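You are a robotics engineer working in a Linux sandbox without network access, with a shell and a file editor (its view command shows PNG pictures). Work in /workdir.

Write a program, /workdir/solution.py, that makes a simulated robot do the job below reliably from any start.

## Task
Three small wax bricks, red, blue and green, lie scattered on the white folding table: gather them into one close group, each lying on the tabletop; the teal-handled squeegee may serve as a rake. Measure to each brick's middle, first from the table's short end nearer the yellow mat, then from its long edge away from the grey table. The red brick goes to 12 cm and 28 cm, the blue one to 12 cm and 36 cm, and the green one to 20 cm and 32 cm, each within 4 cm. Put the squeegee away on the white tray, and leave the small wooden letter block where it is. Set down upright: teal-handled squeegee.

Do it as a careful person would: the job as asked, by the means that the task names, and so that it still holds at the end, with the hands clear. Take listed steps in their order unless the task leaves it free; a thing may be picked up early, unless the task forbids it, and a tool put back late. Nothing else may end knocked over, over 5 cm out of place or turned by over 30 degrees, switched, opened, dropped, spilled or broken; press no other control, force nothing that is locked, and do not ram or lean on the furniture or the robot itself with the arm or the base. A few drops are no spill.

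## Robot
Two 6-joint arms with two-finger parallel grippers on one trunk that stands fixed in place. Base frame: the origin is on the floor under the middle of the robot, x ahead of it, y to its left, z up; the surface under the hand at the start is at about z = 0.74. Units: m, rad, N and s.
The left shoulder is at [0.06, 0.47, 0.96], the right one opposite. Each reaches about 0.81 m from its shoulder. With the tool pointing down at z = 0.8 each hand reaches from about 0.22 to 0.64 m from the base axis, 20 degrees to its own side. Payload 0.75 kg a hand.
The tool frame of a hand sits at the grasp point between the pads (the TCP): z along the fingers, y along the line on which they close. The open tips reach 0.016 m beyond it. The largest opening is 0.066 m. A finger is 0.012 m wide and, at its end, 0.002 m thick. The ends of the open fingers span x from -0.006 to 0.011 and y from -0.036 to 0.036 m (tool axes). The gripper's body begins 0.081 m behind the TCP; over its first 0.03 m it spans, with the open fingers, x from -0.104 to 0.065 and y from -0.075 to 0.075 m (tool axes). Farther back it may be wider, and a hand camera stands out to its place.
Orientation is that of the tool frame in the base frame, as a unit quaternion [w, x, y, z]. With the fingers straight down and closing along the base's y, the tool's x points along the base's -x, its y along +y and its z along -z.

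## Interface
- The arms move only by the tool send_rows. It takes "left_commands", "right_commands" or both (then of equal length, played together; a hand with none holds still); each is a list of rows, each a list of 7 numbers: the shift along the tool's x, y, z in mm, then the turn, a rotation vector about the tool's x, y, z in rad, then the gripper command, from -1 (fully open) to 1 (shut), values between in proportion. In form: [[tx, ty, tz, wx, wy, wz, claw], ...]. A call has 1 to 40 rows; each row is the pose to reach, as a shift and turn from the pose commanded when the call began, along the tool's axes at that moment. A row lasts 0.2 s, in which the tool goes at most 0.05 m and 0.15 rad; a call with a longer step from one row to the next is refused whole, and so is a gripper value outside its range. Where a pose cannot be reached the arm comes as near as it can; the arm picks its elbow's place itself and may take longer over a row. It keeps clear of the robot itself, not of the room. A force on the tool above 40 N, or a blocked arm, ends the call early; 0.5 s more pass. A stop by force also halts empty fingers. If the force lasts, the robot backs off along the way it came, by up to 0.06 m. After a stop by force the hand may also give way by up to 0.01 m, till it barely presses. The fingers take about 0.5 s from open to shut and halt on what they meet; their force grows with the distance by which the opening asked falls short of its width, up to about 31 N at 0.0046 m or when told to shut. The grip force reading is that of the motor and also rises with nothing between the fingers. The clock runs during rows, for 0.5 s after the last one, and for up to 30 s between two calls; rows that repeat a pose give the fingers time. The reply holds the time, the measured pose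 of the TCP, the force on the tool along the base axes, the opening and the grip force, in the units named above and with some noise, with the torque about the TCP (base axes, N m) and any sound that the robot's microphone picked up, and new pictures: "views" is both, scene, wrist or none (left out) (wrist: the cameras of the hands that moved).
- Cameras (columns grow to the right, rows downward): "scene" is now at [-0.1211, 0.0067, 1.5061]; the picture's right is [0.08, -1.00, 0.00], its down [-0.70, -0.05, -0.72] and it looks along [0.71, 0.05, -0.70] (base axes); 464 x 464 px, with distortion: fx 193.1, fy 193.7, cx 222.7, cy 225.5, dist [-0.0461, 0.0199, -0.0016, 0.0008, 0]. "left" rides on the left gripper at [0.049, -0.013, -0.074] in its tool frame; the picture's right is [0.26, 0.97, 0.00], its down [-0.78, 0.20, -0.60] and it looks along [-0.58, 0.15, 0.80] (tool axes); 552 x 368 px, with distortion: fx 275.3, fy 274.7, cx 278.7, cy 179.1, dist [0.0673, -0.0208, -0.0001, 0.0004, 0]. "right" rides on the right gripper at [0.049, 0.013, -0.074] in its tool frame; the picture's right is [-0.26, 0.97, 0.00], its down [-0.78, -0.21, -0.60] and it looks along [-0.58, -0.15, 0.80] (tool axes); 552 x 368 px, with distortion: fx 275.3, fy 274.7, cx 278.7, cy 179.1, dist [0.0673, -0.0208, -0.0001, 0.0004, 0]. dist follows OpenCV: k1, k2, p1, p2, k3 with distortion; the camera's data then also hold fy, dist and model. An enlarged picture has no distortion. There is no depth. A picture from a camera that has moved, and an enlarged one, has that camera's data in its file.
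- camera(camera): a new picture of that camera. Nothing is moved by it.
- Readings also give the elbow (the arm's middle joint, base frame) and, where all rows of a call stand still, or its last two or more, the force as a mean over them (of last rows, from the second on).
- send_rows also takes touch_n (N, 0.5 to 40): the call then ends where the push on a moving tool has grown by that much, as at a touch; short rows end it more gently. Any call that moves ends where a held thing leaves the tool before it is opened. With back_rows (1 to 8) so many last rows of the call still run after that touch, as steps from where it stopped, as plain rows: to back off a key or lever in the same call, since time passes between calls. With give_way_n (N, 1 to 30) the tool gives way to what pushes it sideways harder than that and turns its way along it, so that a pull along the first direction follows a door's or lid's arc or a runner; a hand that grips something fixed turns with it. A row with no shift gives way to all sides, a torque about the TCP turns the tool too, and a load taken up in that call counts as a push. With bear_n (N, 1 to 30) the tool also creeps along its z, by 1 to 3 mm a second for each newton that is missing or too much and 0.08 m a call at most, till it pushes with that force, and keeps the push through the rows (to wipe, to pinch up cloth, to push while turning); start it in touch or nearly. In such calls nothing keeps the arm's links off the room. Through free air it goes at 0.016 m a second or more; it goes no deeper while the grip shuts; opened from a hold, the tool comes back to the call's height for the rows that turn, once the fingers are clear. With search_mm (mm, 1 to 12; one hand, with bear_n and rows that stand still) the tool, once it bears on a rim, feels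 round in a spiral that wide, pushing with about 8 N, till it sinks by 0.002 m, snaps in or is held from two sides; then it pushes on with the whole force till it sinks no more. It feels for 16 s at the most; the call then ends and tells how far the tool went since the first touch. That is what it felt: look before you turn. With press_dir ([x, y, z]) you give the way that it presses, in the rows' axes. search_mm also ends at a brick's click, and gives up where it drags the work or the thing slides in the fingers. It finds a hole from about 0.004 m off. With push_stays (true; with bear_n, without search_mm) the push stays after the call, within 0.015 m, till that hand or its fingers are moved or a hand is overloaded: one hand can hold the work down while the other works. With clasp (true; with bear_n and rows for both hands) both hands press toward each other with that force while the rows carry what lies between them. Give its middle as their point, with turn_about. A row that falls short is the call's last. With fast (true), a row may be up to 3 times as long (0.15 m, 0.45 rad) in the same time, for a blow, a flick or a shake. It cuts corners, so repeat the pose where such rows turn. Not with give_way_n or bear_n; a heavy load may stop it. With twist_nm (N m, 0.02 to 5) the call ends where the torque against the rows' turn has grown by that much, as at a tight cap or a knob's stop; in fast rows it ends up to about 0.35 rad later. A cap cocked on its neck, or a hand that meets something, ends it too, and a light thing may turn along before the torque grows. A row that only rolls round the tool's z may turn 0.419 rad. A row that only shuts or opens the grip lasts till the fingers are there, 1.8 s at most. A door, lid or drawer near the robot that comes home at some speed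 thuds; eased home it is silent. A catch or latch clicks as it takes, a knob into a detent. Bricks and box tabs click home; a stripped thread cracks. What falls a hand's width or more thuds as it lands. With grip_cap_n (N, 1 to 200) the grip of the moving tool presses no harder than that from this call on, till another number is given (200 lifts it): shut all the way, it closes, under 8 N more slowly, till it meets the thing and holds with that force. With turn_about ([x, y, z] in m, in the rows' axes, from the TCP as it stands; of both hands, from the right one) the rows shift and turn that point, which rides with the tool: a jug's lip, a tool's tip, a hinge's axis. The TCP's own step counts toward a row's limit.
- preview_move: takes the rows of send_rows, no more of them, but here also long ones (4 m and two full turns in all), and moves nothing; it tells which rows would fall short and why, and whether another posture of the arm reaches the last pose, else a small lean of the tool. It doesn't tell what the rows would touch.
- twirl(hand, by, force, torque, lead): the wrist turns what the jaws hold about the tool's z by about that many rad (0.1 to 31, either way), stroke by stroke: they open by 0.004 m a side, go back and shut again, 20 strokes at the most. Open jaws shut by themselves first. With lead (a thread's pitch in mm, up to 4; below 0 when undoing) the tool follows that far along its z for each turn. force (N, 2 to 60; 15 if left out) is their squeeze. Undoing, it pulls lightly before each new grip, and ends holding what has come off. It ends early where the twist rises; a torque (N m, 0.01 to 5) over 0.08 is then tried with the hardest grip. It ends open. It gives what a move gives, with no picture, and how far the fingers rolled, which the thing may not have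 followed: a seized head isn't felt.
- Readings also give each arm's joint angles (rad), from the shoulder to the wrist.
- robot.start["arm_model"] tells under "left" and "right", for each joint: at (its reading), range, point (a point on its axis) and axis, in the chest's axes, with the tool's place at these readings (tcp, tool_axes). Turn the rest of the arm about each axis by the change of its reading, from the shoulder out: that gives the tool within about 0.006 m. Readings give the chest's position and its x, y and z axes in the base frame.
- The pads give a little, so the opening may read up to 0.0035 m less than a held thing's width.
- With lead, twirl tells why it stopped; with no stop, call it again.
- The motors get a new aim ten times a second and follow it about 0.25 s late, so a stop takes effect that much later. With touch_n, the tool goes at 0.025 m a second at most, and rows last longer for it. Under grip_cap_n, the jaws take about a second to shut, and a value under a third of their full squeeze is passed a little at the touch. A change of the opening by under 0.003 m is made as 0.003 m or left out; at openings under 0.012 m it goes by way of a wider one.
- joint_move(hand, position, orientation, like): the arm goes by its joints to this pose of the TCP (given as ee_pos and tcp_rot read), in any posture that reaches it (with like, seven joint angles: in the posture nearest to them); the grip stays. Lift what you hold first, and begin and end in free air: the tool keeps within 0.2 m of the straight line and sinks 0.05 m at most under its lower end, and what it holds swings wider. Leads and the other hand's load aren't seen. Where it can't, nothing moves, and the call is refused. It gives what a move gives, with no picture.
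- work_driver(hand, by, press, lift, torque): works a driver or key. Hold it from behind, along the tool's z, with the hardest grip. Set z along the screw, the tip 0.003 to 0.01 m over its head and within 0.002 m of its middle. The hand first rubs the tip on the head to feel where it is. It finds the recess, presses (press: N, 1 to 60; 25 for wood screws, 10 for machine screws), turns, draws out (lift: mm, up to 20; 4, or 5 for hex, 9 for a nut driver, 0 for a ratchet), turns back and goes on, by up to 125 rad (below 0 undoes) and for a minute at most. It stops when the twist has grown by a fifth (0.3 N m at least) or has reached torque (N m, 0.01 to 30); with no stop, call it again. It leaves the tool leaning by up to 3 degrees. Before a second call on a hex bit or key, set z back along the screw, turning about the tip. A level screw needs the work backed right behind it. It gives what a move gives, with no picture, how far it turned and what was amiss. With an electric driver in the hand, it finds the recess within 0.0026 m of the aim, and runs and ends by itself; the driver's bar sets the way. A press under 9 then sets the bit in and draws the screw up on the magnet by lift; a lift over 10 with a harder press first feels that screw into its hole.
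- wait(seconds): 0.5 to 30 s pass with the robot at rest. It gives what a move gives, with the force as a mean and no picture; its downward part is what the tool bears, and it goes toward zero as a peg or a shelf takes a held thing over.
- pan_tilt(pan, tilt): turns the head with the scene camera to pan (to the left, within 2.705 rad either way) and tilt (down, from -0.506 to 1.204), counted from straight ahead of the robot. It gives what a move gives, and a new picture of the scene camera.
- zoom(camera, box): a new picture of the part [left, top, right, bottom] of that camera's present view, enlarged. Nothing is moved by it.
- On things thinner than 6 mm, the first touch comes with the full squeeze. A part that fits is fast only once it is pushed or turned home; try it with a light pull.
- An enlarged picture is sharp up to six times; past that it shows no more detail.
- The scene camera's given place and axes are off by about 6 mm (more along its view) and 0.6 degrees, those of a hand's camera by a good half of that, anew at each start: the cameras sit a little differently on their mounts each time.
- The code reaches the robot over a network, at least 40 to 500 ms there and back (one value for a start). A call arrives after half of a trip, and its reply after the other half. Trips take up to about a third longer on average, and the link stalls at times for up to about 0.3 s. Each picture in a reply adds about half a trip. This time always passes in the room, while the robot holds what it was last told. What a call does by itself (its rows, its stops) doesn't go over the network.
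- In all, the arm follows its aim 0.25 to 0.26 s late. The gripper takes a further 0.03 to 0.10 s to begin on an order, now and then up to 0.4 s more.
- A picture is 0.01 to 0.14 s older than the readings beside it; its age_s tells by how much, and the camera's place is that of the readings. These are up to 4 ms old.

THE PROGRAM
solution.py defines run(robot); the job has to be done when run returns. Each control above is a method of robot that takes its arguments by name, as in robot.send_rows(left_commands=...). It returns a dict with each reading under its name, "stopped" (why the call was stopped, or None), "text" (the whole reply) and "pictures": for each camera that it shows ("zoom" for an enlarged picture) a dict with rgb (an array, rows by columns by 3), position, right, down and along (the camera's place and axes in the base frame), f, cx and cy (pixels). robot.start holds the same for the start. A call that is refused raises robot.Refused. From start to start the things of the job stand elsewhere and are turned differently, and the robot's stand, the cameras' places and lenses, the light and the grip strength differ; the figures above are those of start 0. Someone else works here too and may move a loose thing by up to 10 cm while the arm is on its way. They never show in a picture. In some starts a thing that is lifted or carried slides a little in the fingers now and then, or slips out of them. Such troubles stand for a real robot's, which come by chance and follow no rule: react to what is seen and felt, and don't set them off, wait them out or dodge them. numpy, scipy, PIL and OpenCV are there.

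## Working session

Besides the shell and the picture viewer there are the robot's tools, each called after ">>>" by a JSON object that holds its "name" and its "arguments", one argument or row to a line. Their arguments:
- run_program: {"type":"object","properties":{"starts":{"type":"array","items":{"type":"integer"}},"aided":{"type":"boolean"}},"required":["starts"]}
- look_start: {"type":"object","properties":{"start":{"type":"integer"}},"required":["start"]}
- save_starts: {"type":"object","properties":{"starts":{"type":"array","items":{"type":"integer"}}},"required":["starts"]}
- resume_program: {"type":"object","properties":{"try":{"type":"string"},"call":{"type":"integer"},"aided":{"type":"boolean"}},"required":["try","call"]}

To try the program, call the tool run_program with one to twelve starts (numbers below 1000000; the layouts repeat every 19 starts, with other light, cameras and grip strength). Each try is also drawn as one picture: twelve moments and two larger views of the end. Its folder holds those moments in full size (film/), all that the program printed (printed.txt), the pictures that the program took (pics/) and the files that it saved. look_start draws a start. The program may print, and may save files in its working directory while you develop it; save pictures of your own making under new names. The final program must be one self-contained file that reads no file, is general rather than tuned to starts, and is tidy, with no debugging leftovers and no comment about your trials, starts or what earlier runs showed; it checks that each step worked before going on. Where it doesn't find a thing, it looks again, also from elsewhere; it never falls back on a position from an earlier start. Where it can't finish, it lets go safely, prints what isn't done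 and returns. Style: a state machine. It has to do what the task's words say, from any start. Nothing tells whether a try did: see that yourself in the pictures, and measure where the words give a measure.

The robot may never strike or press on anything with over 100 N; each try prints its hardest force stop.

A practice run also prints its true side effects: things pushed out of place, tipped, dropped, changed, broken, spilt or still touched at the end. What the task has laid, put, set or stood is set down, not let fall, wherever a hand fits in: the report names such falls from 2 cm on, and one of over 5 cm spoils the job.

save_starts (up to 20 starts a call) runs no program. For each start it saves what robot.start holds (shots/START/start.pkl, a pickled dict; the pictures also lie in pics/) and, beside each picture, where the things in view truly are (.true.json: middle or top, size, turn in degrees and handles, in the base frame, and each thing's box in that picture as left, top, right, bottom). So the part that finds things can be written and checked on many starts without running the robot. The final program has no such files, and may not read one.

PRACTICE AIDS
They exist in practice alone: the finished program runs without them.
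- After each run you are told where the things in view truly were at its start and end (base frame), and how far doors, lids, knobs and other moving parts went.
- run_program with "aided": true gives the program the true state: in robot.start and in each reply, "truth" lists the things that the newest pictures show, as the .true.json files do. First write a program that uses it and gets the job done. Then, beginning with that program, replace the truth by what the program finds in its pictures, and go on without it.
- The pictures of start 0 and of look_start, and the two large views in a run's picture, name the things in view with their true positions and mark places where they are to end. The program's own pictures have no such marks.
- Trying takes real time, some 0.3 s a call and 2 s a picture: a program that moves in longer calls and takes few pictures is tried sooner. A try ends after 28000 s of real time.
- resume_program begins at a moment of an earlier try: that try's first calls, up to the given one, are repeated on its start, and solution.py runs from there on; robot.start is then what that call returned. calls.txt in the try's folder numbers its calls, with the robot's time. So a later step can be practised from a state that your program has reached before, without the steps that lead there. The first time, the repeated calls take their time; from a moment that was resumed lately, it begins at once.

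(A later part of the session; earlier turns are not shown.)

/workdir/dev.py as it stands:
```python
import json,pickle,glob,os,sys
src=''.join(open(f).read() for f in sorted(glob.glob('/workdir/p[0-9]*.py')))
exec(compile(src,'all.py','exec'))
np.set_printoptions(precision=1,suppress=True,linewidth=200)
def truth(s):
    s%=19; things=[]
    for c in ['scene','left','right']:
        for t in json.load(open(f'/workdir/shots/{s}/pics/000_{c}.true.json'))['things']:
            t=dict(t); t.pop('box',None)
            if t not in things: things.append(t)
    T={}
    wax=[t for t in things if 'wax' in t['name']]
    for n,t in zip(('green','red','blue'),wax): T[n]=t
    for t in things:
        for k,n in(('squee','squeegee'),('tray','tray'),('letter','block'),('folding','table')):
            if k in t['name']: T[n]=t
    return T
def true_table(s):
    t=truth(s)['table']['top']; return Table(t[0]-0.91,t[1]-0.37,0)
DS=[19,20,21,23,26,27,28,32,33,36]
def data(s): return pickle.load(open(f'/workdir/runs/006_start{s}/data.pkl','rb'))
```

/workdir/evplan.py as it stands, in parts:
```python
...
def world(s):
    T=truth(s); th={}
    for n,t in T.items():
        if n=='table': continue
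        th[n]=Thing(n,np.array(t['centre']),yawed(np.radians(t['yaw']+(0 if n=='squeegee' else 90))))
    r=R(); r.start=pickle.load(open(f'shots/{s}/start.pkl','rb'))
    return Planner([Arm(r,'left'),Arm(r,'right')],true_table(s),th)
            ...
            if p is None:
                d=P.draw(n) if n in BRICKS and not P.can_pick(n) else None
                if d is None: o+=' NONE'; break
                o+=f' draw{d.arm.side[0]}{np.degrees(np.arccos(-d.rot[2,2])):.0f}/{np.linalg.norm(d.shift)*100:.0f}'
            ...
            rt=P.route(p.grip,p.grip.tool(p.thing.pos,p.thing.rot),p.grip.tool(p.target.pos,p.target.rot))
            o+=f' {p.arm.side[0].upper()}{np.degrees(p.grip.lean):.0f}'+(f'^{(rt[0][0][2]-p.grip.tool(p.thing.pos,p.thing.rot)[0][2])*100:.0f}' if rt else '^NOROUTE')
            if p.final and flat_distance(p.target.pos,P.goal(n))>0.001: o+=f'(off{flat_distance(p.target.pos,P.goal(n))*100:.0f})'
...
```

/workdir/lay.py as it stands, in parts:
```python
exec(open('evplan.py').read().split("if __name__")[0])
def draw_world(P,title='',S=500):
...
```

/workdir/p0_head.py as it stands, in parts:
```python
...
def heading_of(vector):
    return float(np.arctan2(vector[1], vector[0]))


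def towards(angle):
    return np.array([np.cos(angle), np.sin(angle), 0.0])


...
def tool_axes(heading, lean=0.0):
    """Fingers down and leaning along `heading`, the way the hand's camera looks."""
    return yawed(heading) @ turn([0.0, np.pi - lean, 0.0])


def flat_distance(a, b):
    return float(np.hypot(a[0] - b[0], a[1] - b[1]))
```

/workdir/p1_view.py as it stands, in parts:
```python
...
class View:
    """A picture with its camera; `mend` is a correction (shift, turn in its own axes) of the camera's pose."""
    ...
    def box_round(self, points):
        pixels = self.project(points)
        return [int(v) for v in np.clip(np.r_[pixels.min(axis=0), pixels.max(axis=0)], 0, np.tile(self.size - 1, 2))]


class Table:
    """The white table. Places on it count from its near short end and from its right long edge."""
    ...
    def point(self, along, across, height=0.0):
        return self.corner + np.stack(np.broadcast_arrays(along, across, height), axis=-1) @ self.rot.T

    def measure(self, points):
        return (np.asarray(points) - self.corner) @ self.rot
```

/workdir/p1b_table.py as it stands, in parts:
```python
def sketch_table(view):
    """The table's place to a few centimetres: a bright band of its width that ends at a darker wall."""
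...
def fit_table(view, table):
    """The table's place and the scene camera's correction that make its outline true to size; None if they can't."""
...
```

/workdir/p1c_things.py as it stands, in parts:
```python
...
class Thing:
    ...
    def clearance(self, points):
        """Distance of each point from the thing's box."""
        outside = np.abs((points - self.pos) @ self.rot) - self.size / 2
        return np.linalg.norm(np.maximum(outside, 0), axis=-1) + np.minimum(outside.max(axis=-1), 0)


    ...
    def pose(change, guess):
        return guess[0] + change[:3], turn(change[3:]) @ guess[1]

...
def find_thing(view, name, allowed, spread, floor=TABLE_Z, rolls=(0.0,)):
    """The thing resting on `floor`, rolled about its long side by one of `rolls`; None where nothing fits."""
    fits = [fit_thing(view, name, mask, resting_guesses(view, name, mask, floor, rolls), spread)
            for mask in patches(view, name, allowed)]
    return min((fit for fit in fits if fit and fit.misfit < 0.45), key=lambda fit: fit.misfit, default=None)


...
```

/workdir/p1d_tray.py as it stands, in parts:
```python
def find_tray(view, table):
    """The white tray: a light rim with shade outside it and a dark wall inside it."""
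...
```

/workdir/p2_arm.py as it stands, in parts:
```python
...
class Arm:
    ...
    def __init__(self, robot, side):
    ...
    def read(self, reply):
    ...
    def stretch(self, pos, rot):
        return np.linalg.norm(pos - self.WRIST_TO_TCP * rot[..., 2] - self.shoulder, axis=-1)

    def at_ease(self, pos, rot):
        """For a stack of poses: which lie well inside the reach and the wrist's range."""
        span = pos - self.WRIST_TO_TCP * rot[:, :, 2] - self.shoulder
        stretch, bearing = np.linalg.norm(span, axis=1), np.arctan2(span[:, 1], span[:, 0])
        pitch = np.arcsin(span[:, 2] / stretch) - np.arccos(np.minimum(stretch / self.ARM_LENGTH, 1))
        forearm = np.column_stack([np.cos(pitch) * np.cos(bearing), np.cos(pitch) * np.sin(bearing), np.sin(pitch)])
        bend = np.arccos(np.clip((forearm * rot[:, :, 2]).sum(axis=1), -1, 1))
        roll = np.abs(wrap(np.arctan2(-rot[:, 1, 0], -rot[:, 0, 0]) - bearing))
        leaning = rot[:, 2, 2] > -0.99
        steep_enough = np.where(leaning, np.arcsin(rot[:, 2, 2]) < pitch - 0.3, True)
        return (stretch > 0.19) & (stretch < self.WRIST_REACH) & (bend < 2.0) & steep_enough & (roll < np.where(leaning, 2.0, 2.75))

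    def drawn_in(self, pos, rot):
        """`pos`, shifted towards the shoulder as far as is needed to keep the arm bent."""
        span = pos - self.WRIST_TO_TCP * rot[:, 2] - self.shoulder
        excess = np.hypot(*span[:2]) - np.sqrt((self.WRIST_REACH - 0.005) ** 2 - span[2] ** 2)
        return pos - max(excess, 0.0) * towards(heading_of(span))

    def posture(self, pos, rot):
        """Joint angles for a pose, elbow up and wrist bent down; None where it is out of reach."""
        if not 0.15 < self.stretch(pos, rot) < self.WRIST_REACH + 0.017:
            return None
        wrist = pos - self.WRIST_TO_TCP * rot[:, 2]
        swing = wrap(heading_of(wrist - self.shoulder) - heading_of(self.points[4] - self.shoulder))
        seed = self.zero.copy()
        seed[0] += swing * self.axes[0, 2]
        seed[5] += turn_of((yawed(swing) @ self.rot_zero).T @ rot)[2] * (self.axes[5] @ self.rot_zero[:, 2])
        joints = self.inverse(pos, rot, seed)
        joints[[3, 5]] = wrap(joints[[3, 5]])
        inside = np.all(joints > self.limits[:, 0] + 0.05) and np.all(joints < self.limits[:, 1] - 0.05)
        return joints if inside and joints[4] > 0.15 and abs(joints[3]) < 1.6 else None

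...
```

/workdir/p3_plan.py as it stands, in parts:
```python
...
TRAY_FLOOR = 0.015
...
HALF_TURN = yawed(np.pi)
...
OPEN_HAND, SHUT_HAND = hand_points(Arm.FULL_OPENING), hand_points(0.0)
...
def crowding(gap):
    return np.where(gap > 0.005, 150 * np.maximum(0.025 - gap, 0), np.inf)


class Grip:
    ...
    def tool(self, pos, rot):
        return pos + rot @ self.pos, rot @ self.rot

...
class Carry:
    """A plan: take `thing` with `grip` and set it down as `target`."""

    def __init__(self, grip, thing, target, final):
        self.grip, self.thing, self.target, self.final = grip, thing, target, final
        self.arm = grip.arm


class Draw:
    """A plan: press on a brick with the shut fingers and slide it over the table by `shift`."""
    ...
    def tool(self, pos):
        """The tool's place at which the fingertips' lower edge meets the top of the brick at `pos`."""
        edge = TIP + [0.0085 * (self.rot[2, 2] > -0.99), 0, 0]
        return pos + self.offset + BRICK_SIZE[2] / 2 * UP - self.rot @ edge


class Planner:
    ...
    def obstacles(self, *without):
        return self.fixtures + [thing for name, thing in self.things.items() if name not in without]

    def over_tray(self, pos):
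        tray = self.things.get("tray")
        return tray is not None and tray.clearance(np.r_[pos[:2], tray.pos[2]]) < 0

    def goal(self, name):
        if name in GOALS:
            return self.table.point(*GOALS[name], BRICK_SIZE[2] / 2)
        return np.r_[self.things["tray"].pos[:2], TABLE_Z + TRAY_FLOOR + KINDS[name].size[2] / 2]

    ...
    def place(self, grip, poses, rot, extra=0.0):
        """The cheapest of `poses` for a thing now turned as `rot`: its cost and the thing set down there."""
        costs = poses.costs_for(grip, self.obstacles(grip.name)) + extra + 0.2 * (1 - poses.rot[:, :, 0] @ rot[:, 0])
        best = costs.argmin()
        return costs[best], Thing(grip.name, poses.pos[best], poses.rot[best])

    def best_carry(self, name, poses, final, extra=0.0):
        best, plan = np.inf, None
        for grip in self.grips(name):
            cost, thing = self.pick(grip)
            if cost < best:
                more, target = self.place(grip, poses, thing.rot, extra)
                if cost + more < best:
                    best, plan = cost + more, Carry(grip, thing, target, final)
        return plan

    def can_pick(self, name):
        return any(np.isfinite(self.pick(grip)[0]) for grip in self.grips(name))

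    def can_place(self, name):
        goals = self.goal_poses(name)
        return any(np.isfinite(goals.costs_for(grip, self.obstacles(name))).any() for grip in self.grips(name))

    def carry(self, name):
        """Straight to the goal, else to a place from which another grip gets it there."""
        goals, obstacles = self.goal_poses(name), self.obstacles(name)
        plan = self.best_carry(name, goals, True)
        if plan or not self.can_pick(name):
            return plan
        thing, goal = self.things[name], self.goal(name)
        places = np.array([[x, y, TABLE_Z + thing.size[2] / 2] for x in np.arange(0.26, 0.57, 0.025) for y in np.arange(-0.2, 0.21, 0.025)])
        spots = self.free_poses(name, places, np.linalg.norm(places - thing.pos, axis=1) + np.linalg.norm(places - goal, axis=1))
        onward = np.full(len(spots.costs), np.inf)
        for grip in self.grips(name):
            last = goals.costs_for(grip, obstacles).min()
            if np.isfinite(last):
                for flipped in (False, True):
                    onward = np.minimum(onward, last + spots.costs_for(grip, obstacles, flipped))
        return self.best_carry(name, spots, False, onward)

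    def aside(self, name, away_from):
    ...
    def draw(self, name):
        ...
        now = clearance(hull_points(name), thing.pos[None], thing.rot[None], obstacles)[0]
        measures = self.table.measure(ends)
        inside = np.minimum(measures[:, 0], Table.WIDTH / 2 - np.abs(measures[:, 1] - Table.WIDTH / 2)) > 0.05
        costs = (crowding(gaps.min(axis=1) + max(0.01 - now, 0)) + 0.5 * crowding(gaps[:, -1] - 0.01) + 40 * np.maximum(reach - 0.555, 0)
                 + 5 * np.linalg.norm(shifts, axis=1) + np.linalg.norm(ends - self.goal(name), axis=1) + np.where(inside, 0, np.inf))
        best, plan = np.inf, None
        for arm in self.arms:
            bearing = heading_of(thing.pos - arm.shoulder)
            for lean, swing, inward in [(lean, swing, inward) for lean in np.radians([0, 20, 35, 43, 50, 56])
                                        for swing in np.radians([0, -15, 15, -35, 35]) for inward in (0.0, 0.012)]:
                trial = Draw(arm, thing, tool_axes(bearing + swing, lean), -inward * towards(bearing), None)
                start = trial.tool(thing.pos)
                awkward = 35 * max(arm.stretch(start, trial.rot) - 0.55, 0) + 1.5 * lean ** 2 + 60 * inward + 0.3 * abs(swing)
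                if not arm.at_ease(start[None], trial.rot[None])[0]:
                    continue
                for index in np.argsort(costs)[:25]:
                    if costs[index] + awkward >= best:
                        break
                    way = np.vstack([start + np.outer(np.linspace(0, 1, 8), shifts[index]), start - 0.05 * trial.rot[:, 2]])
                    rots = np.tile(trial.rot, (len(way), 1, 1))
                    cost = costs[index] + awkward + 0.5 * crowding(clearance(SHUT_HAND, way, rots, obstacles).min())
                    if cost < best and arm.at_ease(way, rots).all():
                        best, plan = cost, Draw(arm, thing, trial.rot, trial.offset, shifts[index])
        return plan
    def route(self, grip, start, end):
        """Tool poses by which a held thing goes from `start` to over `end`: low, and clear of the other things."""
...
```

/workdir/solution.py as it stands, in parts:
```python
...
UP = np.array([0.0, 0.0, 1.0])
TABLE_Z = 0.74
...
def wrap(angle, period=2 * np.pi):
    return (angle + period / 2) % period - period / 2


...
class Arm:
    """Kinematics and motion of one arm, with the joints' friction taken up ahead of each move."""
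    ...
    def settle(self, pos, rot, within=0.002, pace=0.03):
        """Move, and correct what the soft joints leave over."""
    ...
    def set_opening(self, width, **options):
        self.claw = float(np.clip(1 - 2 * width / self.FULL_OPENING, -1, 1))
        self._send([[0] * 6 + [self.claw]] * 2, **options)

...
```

View /workdir/my/lay.png

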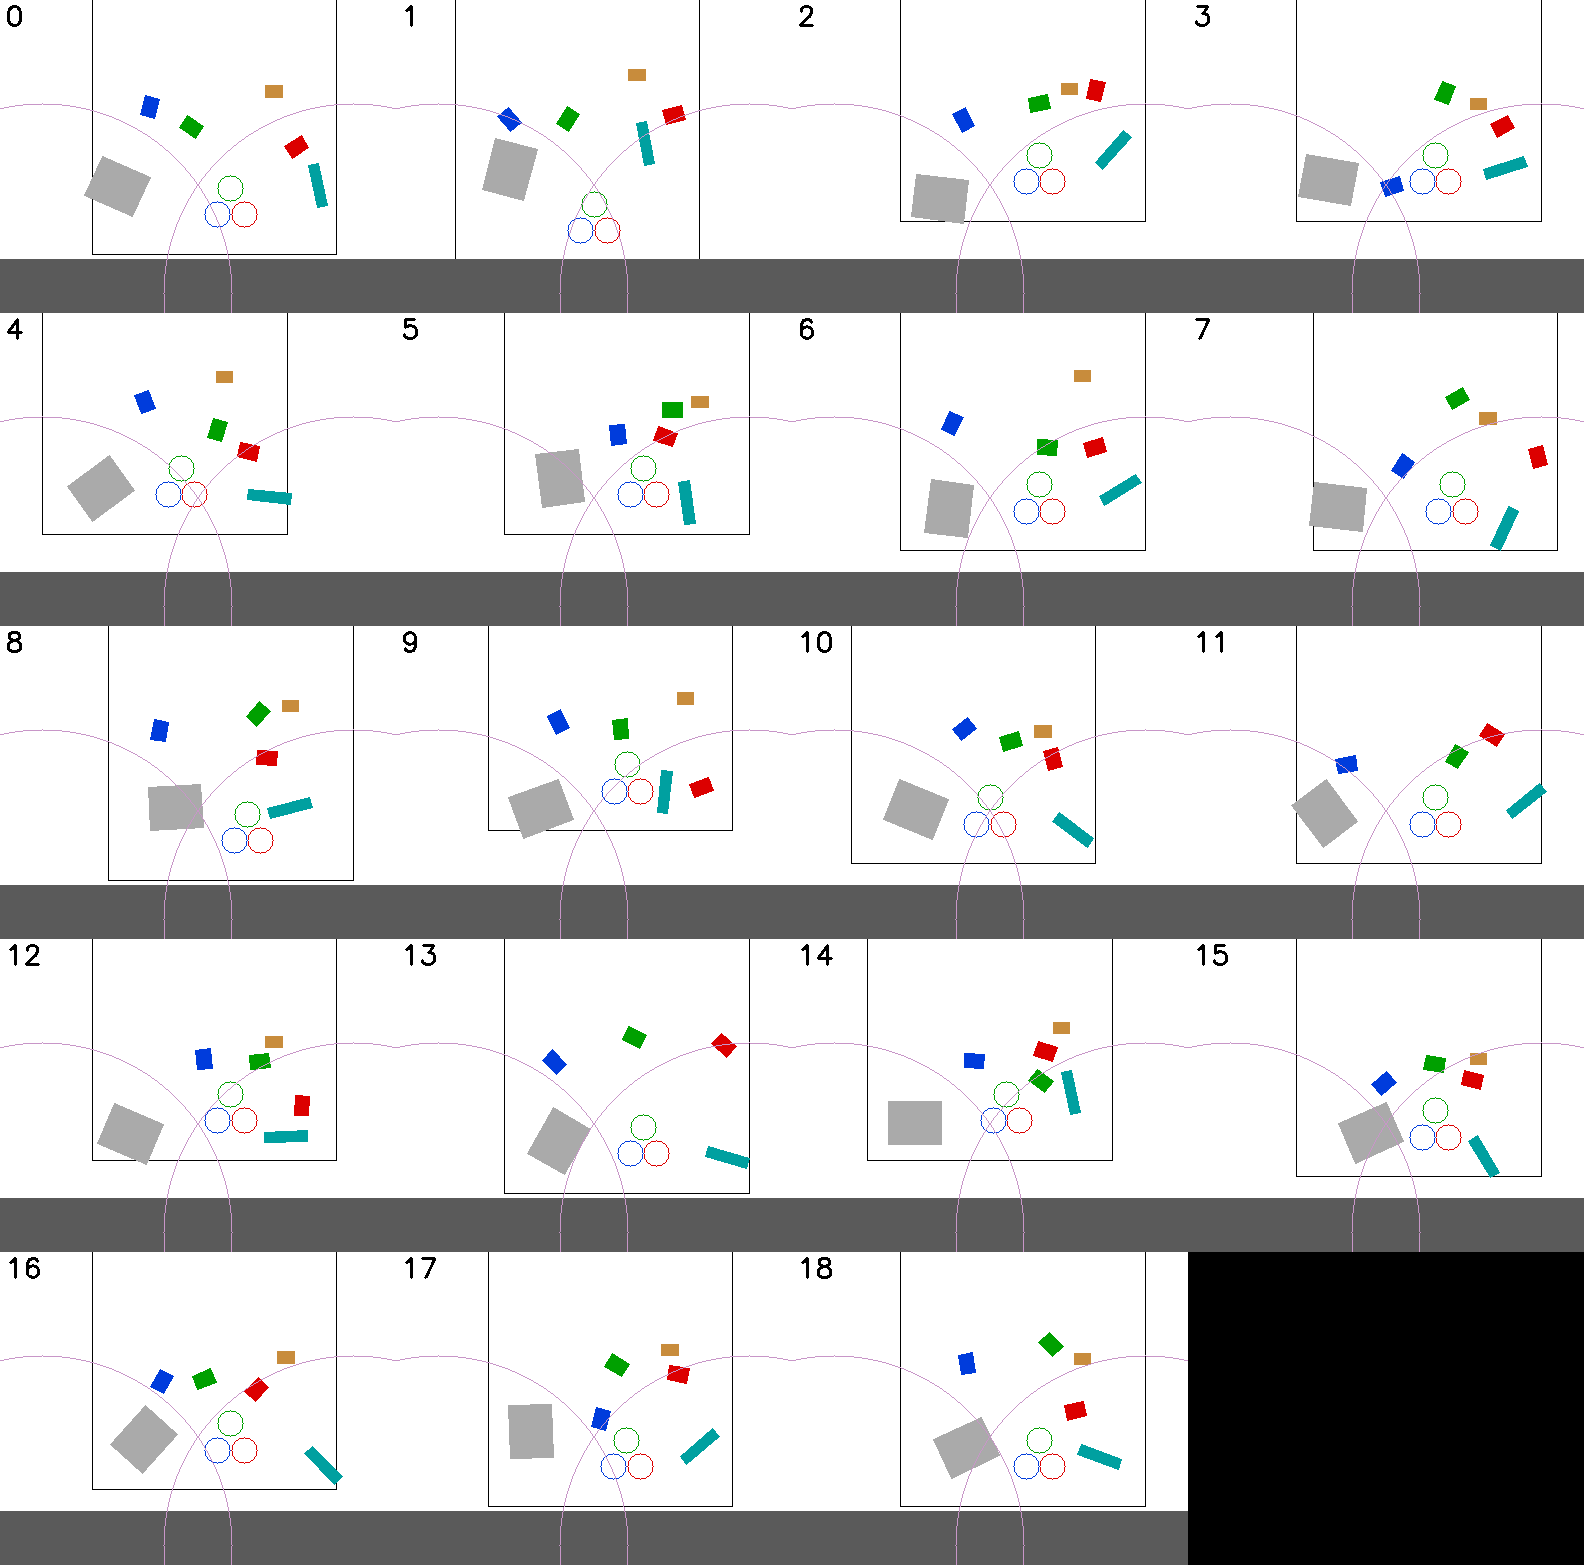

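```bash
cd /workdir && python3 - <<'EOF'
import re
s=open('p2_arm.py').read()
s=s.replace("np.arcsin(rot[:, 2, 2]) < pitch - 0.3","rot[:, 2, 2] < np.sin(pitch - 0.3)")
open('p2_arm.py','w').write(s)
s=open('p3_plan.py').read()
s=s.replace('''    def __init__(self, grip, thing, target, final):
        self.grip, self.thing, self.target, self.final = grip, thing, target, final
''','''    def __init__(self, grip, thing, target, final, cost):
        self.grip, self.thing, self.target, self.final, self.cost = grip, thing, target, final, cost
''')
s=s.replace("Carry(grip, thing, target, final)\n        return plan","Carry(grip, thing, target, final, cost + more)\n        return plan")
s=s.replace('''        plan = self.best_carry(name, goals, True)
        if plan or not self.can_pick(name):
            return plan
''','''        direct = self.best_carry(name, goals, True)
        if (direct and direct.cost < 2.5) or not self.can_pick(name):
            return direct
''')
s=s.replace('''        return self.best_carry(name, spots, False, onward)
''','''        relay = self.best_carry(name, spots, False, onward + 1.0)
        return min(filter(None, (direct, relay)), key=lambda plan: plan.cost, default=None)
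''')
open('p3_plan.py','w').write(s)
s=open('evplan.py').read()
s=s.replace("and not P.can_pick(n) else None","else None").replace("o+=' NONE'; break","o+=f' NONE(pick {P.can_pick(n)})'; break")
s=s.replace("{np.degrees(p.grip.lean):.0f}'+","{np.degrees(p.grip.lean):.0f}[{p.cost:.1f}]'+")
open('evplan.py','w').write(s)
EOF
python3 evplan.py
```

```text
 0 |r: R0[2.4]^3 |b: L25[2.7]^3 |g: R43[4.2]^3 R0[0.3]^3 |s: R0[3.1]^5 L0[1.0]^3 4s
 1 |r: drawr20/4 R15[0.4]^3 |b: L15[3.1]^5(off1) |g: L35[3.1]^3(off1) |s: R24[2.9]^3 L12[0.5]^5 4s
 2 |r: R25[3.6]^5 |b: drawl35/22 R0[2.3]^3 |g: drawr35/14 R15[0.9]^3 |s: R12[2.4]^5 L12[0.2]^5 2s
 3 |r: R15[0.4]^3 |b: R15[1.6]^3 |g: drawr35/18 R25[1.0]^3 |s: R12[2.6]^5 L12[0.2]^5 1s
 4 |r: R15[0.2]^3 |b: NONE(pick False) |g: drawr35/22 L15[1.7]^3 |s: R0[2.7]^3 L24[0.6]^5 1s
 5 |r: R15[1.9]^3 |b: R35[4.7]^3(off2) |g: drawr20/10 R0[0.3]^3 |s: R12[7.0]^5 L12[1.7]^5 1s
 6 |r: R0[0.1]^3 |b: L35[2.6]^3 |g: R15[0.6]^3 |s: R0[2.2]^5 L0[0.0]^5 2s
 7 |r: R0[0.0]^3 |b: L35[3.1]^3 R0[0.3]^3 |g: drawr35/16 drawr20/4 R0[1.4]^3 |s: R0[2.1]^5 L0[0.1]^5 2s
 8 |r: R15[0.4]^3 |b: L35[2.0]^5 |g: NONE(pick False) |s: R0[2.5]^3 R24[0.8]^5 1s
 9 |r: R0[0.7]^10 |b: drawl35/24 R15[1.9]^3 |g: drawr35/10 R25[1.4]^3 |s: R24[4.7]^5 L12[1.0]^5 1s
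10 |r: R15[0.2]^3 |b: L43[4.9]^3 L0[0.4]^3 |g: NONE(pick False) |s: R0[3.5]^3 L24[1.5]^5 2s
11 |r: R15[0.3]^3 |b: L25[2.6]^3(off1) |g: R15[0.4]^3 |s: R0[2.3]^5 L0[0.2]^5 2s
12 |r: R0[0.3]^3 |b: drawr43/16 L25[1.4]^3 |g: R15[5.0]^3 |s: R12[2.2]^5 L0[0.1]^5 1s
13 |r: R15[0.3]^3 |b: drawl20/8 L25[2.3]^5 |g: R43[4.7]^3 R0[0.3]^3 |s: R0[2.4]^5 L12[0.2]^5 1s
14 |r: drawr20/14 R15[0.3]^10 |b: drawl35/12 L15[1.6]^3 |g: R0[3.7]^3 R15[0.7]^3 |s: R24[3.0]^5 L0[0.1]^5 2s
15 |r: R15[3.6]^3 |b: L25[5.5]^5 |g: R25[1.5]^3 |s: R12[0.6]^5 1s
16 |r: R15[0.3]^3 |b: L25[0.8]^3 |g: drawl43/12 R15[1.4]^3 |s: R0[2.4]^5 L0[0.1]^5 1s
17 |r: R15[2.2]^3 |b: L25[2.3]^3 |g: R35[3.3]^3 |s: R0[2.3]^5 L0[0.1]^3 2s
18 |r: R0[0.1]^3 |b: drawl35/22 R0[1.7]^3 |g: R35[4.8]^3 R0[0.4]^3 |s: R0[2.5]^3 R24[0.6]^5 2s
```

```bash
cd /workdir && cat > dbg1.py <<'EOF'
exec(open('evplan.py').read().split("if __name__")[0])
np.set_printoptions(precision=3)
for s,n in((4,'blue'),(8,'green'),(10,'green')):
    P=world(s); thing=P.things[n]; obstacles=P.obstacles(n)
    for arm in P.arms:
        print(s,n,arm.side,flat_distance(thing.pos,arm.shoulder))
        bearing=heading_of(thing.pos-arm.shoulder)
        for lean in np.radians([20,35,43,50,56]):
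            t=Draw(arm,thing,tool_axes(bearing,lean),-0.012*towards(bearing),None); st=t.tool(thing.pos)
            print('   ',np.degrees(lean).round(),arm.stretch(st,t.rot).round(3),arm.at_ease(st[None],t.rot[None]),clearance(SHUT_HAND,st[None],t.rot[None],obstacles), arm.posture(st,t.rot))
EOF
python3 dbg1.py
```

```text
4 blue left 0.6930469126401184
    20.0 0.618 [False] [0.121] None
    35.0 0.566 [ True] [0.094] [ 0.463  1.05   0.919 -0.     0.562 -0.001]
    43.0 0.543 [False] [0.083] [ 0.463  0.988  1.114 -0.     0.29  -0.001]
    50.0 0.526 [False] [0.075] None
    56.0 0.513 [False] [0.067] None
4 blue right 0.884202159192116
    20.0 0.809 [False] [0.118] None
    35.0 0.758 [False] [0.092] None
    43.0 0.734 [False] [0.081] None
    50.0 0.716 [False] [0.073] None
    56.0 0.703 [False] [0.07] None
8 green left 0.9025175898562864
    20.0 0.827 [False] [0.067] None
    35.0 0.776 [False] [0.055] None
    43.0 0.752 [False] [0.045] None
    50.0 0.734 [False] [0.038] None
    56.0 0.721 [False] [0.034] None
8 green right 0.6859285677094955
    20.0 0.61 [False] [0.056] None
    35.0 0.559 [ True] [0.038] [ 0.432  1.019  0.983 -0.     0.529 -0.001]
    43.0 0.536 [False] [0.026] [ 0.432  0.964  1.165 -0.     0.263 -0.001]
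    50.0 0.518 [False] [0.015] None
    56.0 0.506 [False] [0.008] None
10 green left 0.7585129891570743
    20.0 0.683 [False] [0.068] None
    35.0 0.632 [False] [0.06] None
    43.0 0.608 [False] [0.05] None
    50.0 0.591 [False] [0.044] None
    56.0 0.578 [False] [0.04] None
10 green right 0.6750262237276415
    20.0 0.6 [False] [0.054] None
    35.0 0.548 [ True] [0.047] [ 0.646  0.976  1.072 -0.     0.483 -0.001]
    43.0 0.525 [False] [0.034] [ 0.646  0.929  1.239 -0.     0.224 -0.001]
    50.0 0.508 [False] [0.021] None
    56.0 0.495 [False] [0.009] None
```

```bash
cd /workdir && python3 - <<'EOF'
s=open('p3_plan.py').read()
old=s[s.index("                for index in np.argsort(costs)[:25]:"):s.index("        return plan\n\n    def route")]
new='''                totals = awkward + np.where(arm.at_ease(start + shifts, np.tile(trial.rot, (len(shifts), 1, 1))), costs, np.inf)
                for index in np.argsort(totals)[:8]:
                    if totals[index] >= best:
                        break
                    way = np.vstack([start + np.outer(np.linspace(0, 1, 8), shifts[index]), start - 0.05 * trial.rot[:, 2]])
                    rots = np.tile(trial.rot, (len(way), 1, 1))
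                    cost = totals[index] + 0.5 * crowding(clearance(SHUT_HAND, way, rots, obstacles).min())
                    if cost < best and arm.at_ease(way[:-1], rots[:-1]).all():
                        best, plan = cost, Draw(arm, thing, trial.rot, trial.offset, shifts[index])
'''
s=s.replace(old,new).replace("np.radians([0, 20, 35, 43, 50, 56])","np.radians([0, 12, 20, 27, 34, 40, 45, 50])")
open('p3_plan.py','w').write(s)
EOF
cat > p4_job.py <<'EOF'


# ------------------------------------------------------------------- the job

class Job:
    """The state machine: each state is a method that returns the next one."""

    CLOSE_ENOUGH = 0.027
    MOST_ROUNDS = 30
    TRAVEL_Z = 0.96

    def __init__(self, robot):
        self.robot = robot
        self.arms = [Arm(robot, side) for side in ("left", "right")]
        self.table = self.mend = self.planner = self.plan = None
        self.things = {}
        self.rounds = 0

    def run(self):
        state = self.find_table
        while state:
            state = state()

    # -- looking

    def zoom(self, points):
        box = self.overview.box_round(points)
        return View(self.robot.zoom(camera="scene", box=box)["pictures"]["zoom"], self.mend)

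    def work_area(self):
        return self.zoom(self.table.point(np.array([0.0, 0.0, 0.8, 0.8]), np.array([-0.04, 0.78, -0.04, 0.78])))

    def on_table(self, place):
        along, across, _ = self.table.measure(place)
        return -0.02 < along < 0.88 and -0.05 < across < Table.WIDTH

    def floor_at(self, place):
        return TABLE_Z + TRAY_FLOOR * self.planner.over_tray(place)

    def locate(self, view, name):
        thing = find_thing(view, name, self.on_table, SCENE_SPREAD)
        if thing and self.planner.over_tray(thing.pos):
            thing = find_thing(view, name, self.on_table, SCENE_SPREAD, self.floor_at(thing.pos))
        return thing

    def sight(self, arm, thing):
        """The thing as the hand's camera sees it, in the frame of that arm's readings."""
        view = View(self.robot.camera(camera=arm.side)["pictures"][arm.side])
        seen = find_thing(view, thing.name, lambda place: flat_distance(place, thing.pos) < 0.12, HAND_SPREAD, self.floor_at(thing.pos))
        if seen and seen.rot[:, 0] @ thing.rot[:, 0] < 0:
            seen.rot = seen.rot @ HALF_TURN
        return seen

    # -- moving

    def go(self, arm, pos, rot, pace=0.04):
        """A move through free air, taken up again where the joints' friction has stopped it."""
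        return any(arm.move(pos, rot, pace) for _ in range(3))

    def park(self, arm):
        home = np.array([0.34, arm.shoulder[1], 1.02])
        if np.linalg.norm(arm.pos - home) < 0.03:
            return
        if arm.pos[2] < 0.85:
            self.go(arm, arm.drawn_in(arm.pos - 0.08 * arm.rot[:, 2], arm.rot), arm.rot, 0.025)
        if arm.pos[2] < self.TRAVEL_Z:
            rot = tool_axes(heading_of(-arm.rot[:, 0]))
            self.go(arm, arm.drawn_in(np.r_[arm.pos[:2], self.TRAVEL_Z], rot), rot)
        self.go(arm, home, tool_axes(0.0))

    def hover(self, arm, pos, rot, back):
        """From the parked pose to `back` short of the tool pose."""
        above = arm.drawn_in(pos - back * rot[:, 2], rot)
        upright = tool_axes(heading_of(-rot[:, 0]))
        return self.go(arm, arm.drawn_in(np.r_[above[:2], self.TRAVEL_Z], upright), upright) and self.go(arm, above, rot)

    def lower(self, arm, pos, rot, press):
        """Go down over `pos` until the tool lags its aim by `press`: then it bears on something."""
        for depth in np.arange(-0.008, 0.032, 0.004):
            aim = pos - depth * UP
            moved = arm.move(aim, rot, 0.012)
            if arm.pos[2] - aim[2] > press or (not moved and depth > 0):
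                return True
        return False

    # -- states

    def find_table(self):
        for arm in self.arms:
            self.park(arm)
        for pan, tilt in ((0.0, 0.9), (0.1, 0.8), (-0.1, 0.95)):
            self.overview = View(self.robot.pan_tilt(pan=pan, tilt=tilt)["pictures"]["scene"])
            sketch = sketch_table(self.overview)
            corners = sketch and sketch.point(np.array([-0.05, -0.05, 2.1, 2.1]), np.array([-0.06, 0.8, -0.06, 0.8]))
            fit = sketch and fit_table(self.zoom(corners), sketch)
            if fit:
                self.table, self.mend = fit
                self.planner = Planner(self.arms, self.table, self.things)
                return self.survey
        return self.finish

    def survey(self):
        for arm in self.arms:
            self.park(arm)
        view = self.work_area()
        self.things.clear()
        tray = find_tray(view, self.table)
        if tray:
            self.things["tray"] = tray
        for name in BRICKS + ("squeegee", "block"):
            thing = self.locate(view, name)
            if thing:
                self.things[name] = thing
        return self.choose

    def done(self, name):
        if name not in self.things or (name == "squeegee" and "tray" not in self.things):
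            return False
        return flat_distance(self.things[name].pos, self.planner.goal(name)) < self.CLOSE_ENOUGH

    def choose(self):
        self.rounds += 1
        if self.rounds > self.MOST_ROUNDS:
            return self.finish
        for name in BRICKS + ("squeegee",):
            if name in self.things and not self.done(name) and (name in BRICKS or "tray" in self.things):
                self.plan = self.planner.carry(name) or (name in BRICKS and self.planner.can_place(name) and self.planner.draw(name))
                if self.plan:
                    return self.reach if isinstance(self.plan, Carry) else self.draw
        return self.finish

    def reach(self):
        plan, arm = self.plan, self.plan.arm
        arm.claw = -1.0
        far, near = (0.11, 0.065) if plan.thing.name == "squeegee" else (0.10, 0.04)
        if not self.hover(arm, *plan.grip.tool(plan.thing.pos, plan.thing.rot), far):
            return self.survey
        thing = plan.thing
        for back in (near, 0.0):
            seen = self.sight(arm, thing)
            if not seen or flat_distance(seen.pos, thing.pos) > 0.03 or abs(wrap(seen.heading - thing.heading)) > 0.25:
                return self.survey
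            thing = seen
            pos, rot = plan.grip.tool(thing.pos, thing.rot)
            if not arm.settle(pos - back * rot[:, 2], rot, 0.003, 0.02):
                return self.survey
        return self.grip

    def holding(self):
        return -0.006 < self.plan.arm.opening - self.plan.thing.size[1] < 0.004

    def grip(self):
        self.plan.arm.set_opening(0.0)
        return self.carry if self.holding() else self.let_go

    def carry(self):
        plan, arm = self.plan, self.plan.arm
        way = self.planner.route(plan.grip, (arm.pos, arm.rot), plan.grip.tool(plan.target.pos, plan.target.rot))
        for pos, rot in way or []:
            if not self.go(arm, pos, rot, 0.02) or not self.holding():
                return self.let_go
        return self.set_down if way else self.let_go

    def set_down(self):
        plan = self.plan
        self.lower(plan.arm, *plan.grip.tool(plan.target.pos, plan.target.rot), 0.005)
        return self.let_go

    def let_go(self):
        self.plan.arm.set_opening(self.plan.thing.size[1] + 0.016)
        return self.survey

    def draw(self):
        plan, arm = self.plan, self.plan.arm
        arm.claw = -1.0
        if not self.hover(arm, plan.tool(plan.thing.pos), plan.rot, 0.07):
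            return self.survey
        seen = self.sight(arm, plan.thing)
        if not seen or flat_distance(seen.pos, plan.thing.pos) > 0.03:
            return self.survey
        arm.set_opening(0.0)
        start = plan.tool(seen.pos)
        arm.settle(start + 0.012 * UP, plan.rot, 0.003, 0.02)
        if self.lower(arm, start, plan.rot, 0.006):
            arm.move(np.r_[start[:2], arm.pos[2] - 0.008] + plan.shift, plan.rot, 0.012)
        arm.move(arm.pos + 0.03 * UP, plan.rot)
        return self.survey

    def finish(self):
        for arm in self.arms:
            self.park(arm)
        for name in BRICKS + ("squeegee",):
            if not self.done(name):
                print(f"Not done: the {name} is not in its place.")
        return None


def run(robot):
    Job(robot).run()
EOF
cat > dbg.py <<'EOF'


# ---- debugging (development only)
import pickle, time
np.set_printoptions(precision=3, suppress=True, linewidth=200)
class Spy:
    def __init__(self, robot):
        self._r, self.start, self.Refused, self.n, self.clock = robot, robot.start, robot.Refused, 0, 0
        self.truth = robot.start.get("truth")
    def __getattr__(self, name):
        f = getattr(self._r, name)
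        def call(**kw):
            r = f(**kw); self.n += 1
            self.clock = r.get("clock", self.clock)
            if r.get("truth"): self.truth = r["truth"]
            if r.get("stopped"): print(f"   #{self.n} STOPPED", r["stopped"])
            for line in r["text"].splitlines():
                if "sound" in line or "microphone" in line or "heard" in line: print(f"   #{self.n} SOUND", line)
            if r.get("pictures") and SAVE:
                pickle.dump({k: v for k, v in r.items() if k in ("pictures", "truth")}, open(f"pic{self.n:03d}.pkl", "wb"))
            return r
        return call
def _show(t):
    return "None" if t is None else f"{t.name} {t.pos} hd {np.degrees(t.heading):.0f} tilt {np.degrees(t.tilt):.1f} mis {t.misfit:.2f}"
def _run(self):
    state = self.find_table
    while state:
        name = state.__name__
        print(f"[{self.robot.clock:.0f}s #{self.robot.n}] {name}")
        state = state()
        if name == "survey":
            for t in self.things.values(): print("     ", _show(t))
        if name == "choose" and self.plan and state != self.finish:
            p = self.plan
            if isinstance(p, Carry): print("   PLAN carry", p.arm.side, f"lean {np.degrees(p.grip.lean):.0f} cost {p.cost:.1f} final {p.final}", _show(p.thing), "->", _show(p.target))
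            else: print("   PLAN draw", p.arm.side, f"lean {np.degrees(np.arccos(-p.rot[2,2])):.0f}", _show(p.thing), p.shift)
        if name == "grip": print("    opening", self.plan.arm.opening)
Job.run = _run
_sight = Job.sight
def sight(self, arm, thing, *a, **k):
    s = _sight(self, arm, thing, *a, **k)
    print(f"    #{self.robot.n} sight", _show(s), "" if s is None else f"off {(s.pos - thing.pos) * 1000} up {np.degrees(s.rot[:2, 2])}")
    return s
Job.sight = sight
_move = Arm.move
def move(self, pos, rot, *a, **k):
    ok = _move(self, pos, rot, *a, **k)
    if MOVES or not ok: print(f"      #{self.robot.n} move {self.side} {pos} ok {ok} err {np.round((self.pos - pos) * 1000, 1)} str {self.stretch(pos, rot):.3f} F {self.reply[self.side + '_wrist_force']} op {self.opening}")
    return ok
Arm.move = move
SAVE, MOVES = True, True
def run(robot):
    Job(Spy(robot)).run()
EOF
cat > build.sh <<'EOF'
#!/bin/bash
cd /workdir
cat $(ls p[0-9]*.py | LC_ALL=C sort) > solution.py
[ -n "$DEBUG" ] && cat dbg.py >> solution.py
python3 -m py_compile solution.py && wc -l solution.py
EOF
chmod +x build.sh; DEBUG=1 ./build.sh; python3 evplan.py
```

```text
1002 solution.py
 0 |r: R0[2.4]^3 |b: L25[2.7]^3 |g: R43[4.2]^3 R0[0.3]^3 |s: R0[3.1]^5 L0[1.0]^3 4s
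 1 |r: drawr20/4 R15[0.4]^3 |b: L15[3.1]^5(off1) |g: L35[3.1]^3(off1) |s: R24[2.9]^3 L12[0.5]^5 4s
 2 |r: R25[3.6]^5 |b: drawl34/22 R0[2.3]^3 |g: drawr27/12 R0[0.7]^3 |s: R12[2.4]^5 L12[0.2]^5 1s
 3 |r: R15[0.4]^3 |b: R15[1.6]^3 |g: drawr27/14 R0[0.3]^3 |s: R12[2.6]^5 L12[0.2]^5 1s
 4 |r: R15[0.2]^3 |b: drawl34/12 L25[2.7]^3 |g: drawr34/10 R25[3.5]^5 L25[0.8]^5 |s: R0[2.7]^3 L24[0.6]^5 2s
 5 |r: R15[1.9]^3 |b: R35[4.7]^3(off2) |g: drawr27/10 R0[0.3]^3 |s: R12[7.0]^5 L12[1.7]^5 1s
 6 |r: R0[0.1]^3 |b: L35[2.6]^3 |g: R15[0.6]^3 |s: R0[2.2]^5 L0[0.0]^5 2s
 7 |r: R0[0.0]^3 |b: L35[3.1]^3 R0[0.3]^3 |g: drawr34/20 R15[2.3]^3 |s: R0[2.1]^5 L0[0.1]^5 2s
 8 |r: R15[0.4]^3 |b: L35[2.0]^5 |g: drawr34/10 R25[4.4]^3(off1) |s: R0[2.5]^3 R24[0.7]^5 2s
 9 |r: R0[0.7]^10 |b: drawl40/22 R25[2.0]^3 |g: drawr40/18 L25[7.2]^5 R15[1.8]^7 |s: R24[4.7]^5 L12[1.0]^5 1s
10 |r: R15[0.2]^3 |b: L43[4.9]^3 L0[0.4]^3 |g: drawr40/20 L25[2.1]^3 |s: R0[3.5]^3 L24[1.5]^5 2s
11 |r: R15[0.3]^3 |b: L25[2.6]^3(off1) |g: R15[0.4]^3 |s: R0[2.3]^5 L0[0.2]^5 2s
12 |r: R0[0.3]^3 |b: drawr40/16 L25[1.4]^3 |g: R15[5.0]^3 |s: R12[2.2]^5 L0[0.1]^5 1s
13 |r: R15[0.3]^3 |b: drawl27/8 L25[2.3]^5 |g: R43[4.7]^3 R0[0.3]^3 |s: R0[2.4]^5 L12[0.2]^5 2s
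14 |r: drawr20/14 R15[0.3]^10 |b: drawl27/14 L15[1.6]^3 |g: R0[3.7]^3 R15[0.7]^3 |s: R24[3.0]^5 L0[0.1]^5 2s
15 |r: R15[3.6]^3 |b: L25[5.5]^5 |g: R25[1.5]^3 |s: R12[0.6]^5 1s
16 |r: R15[0.3]^3 |b: L25[0.8]^3 |g: drawl45/14 R0[1.1]^3 |s: R0[2.4]^5 L0[0.1]^5 1s
17 |r: R15[2.2]^3 |b: L25[2.3]^3 |g: R35[3.3]^3 |s: R0[2.3]^5 L0[0.1]^3 2s
18 |r: R0[0.1]^3 |b: drawl40/22 R0[1.7]^3 |g: R35[4.8]^3 R0[0.4]^3 |s: R0[2.5]^3 R24[0.6]^5 2s
```

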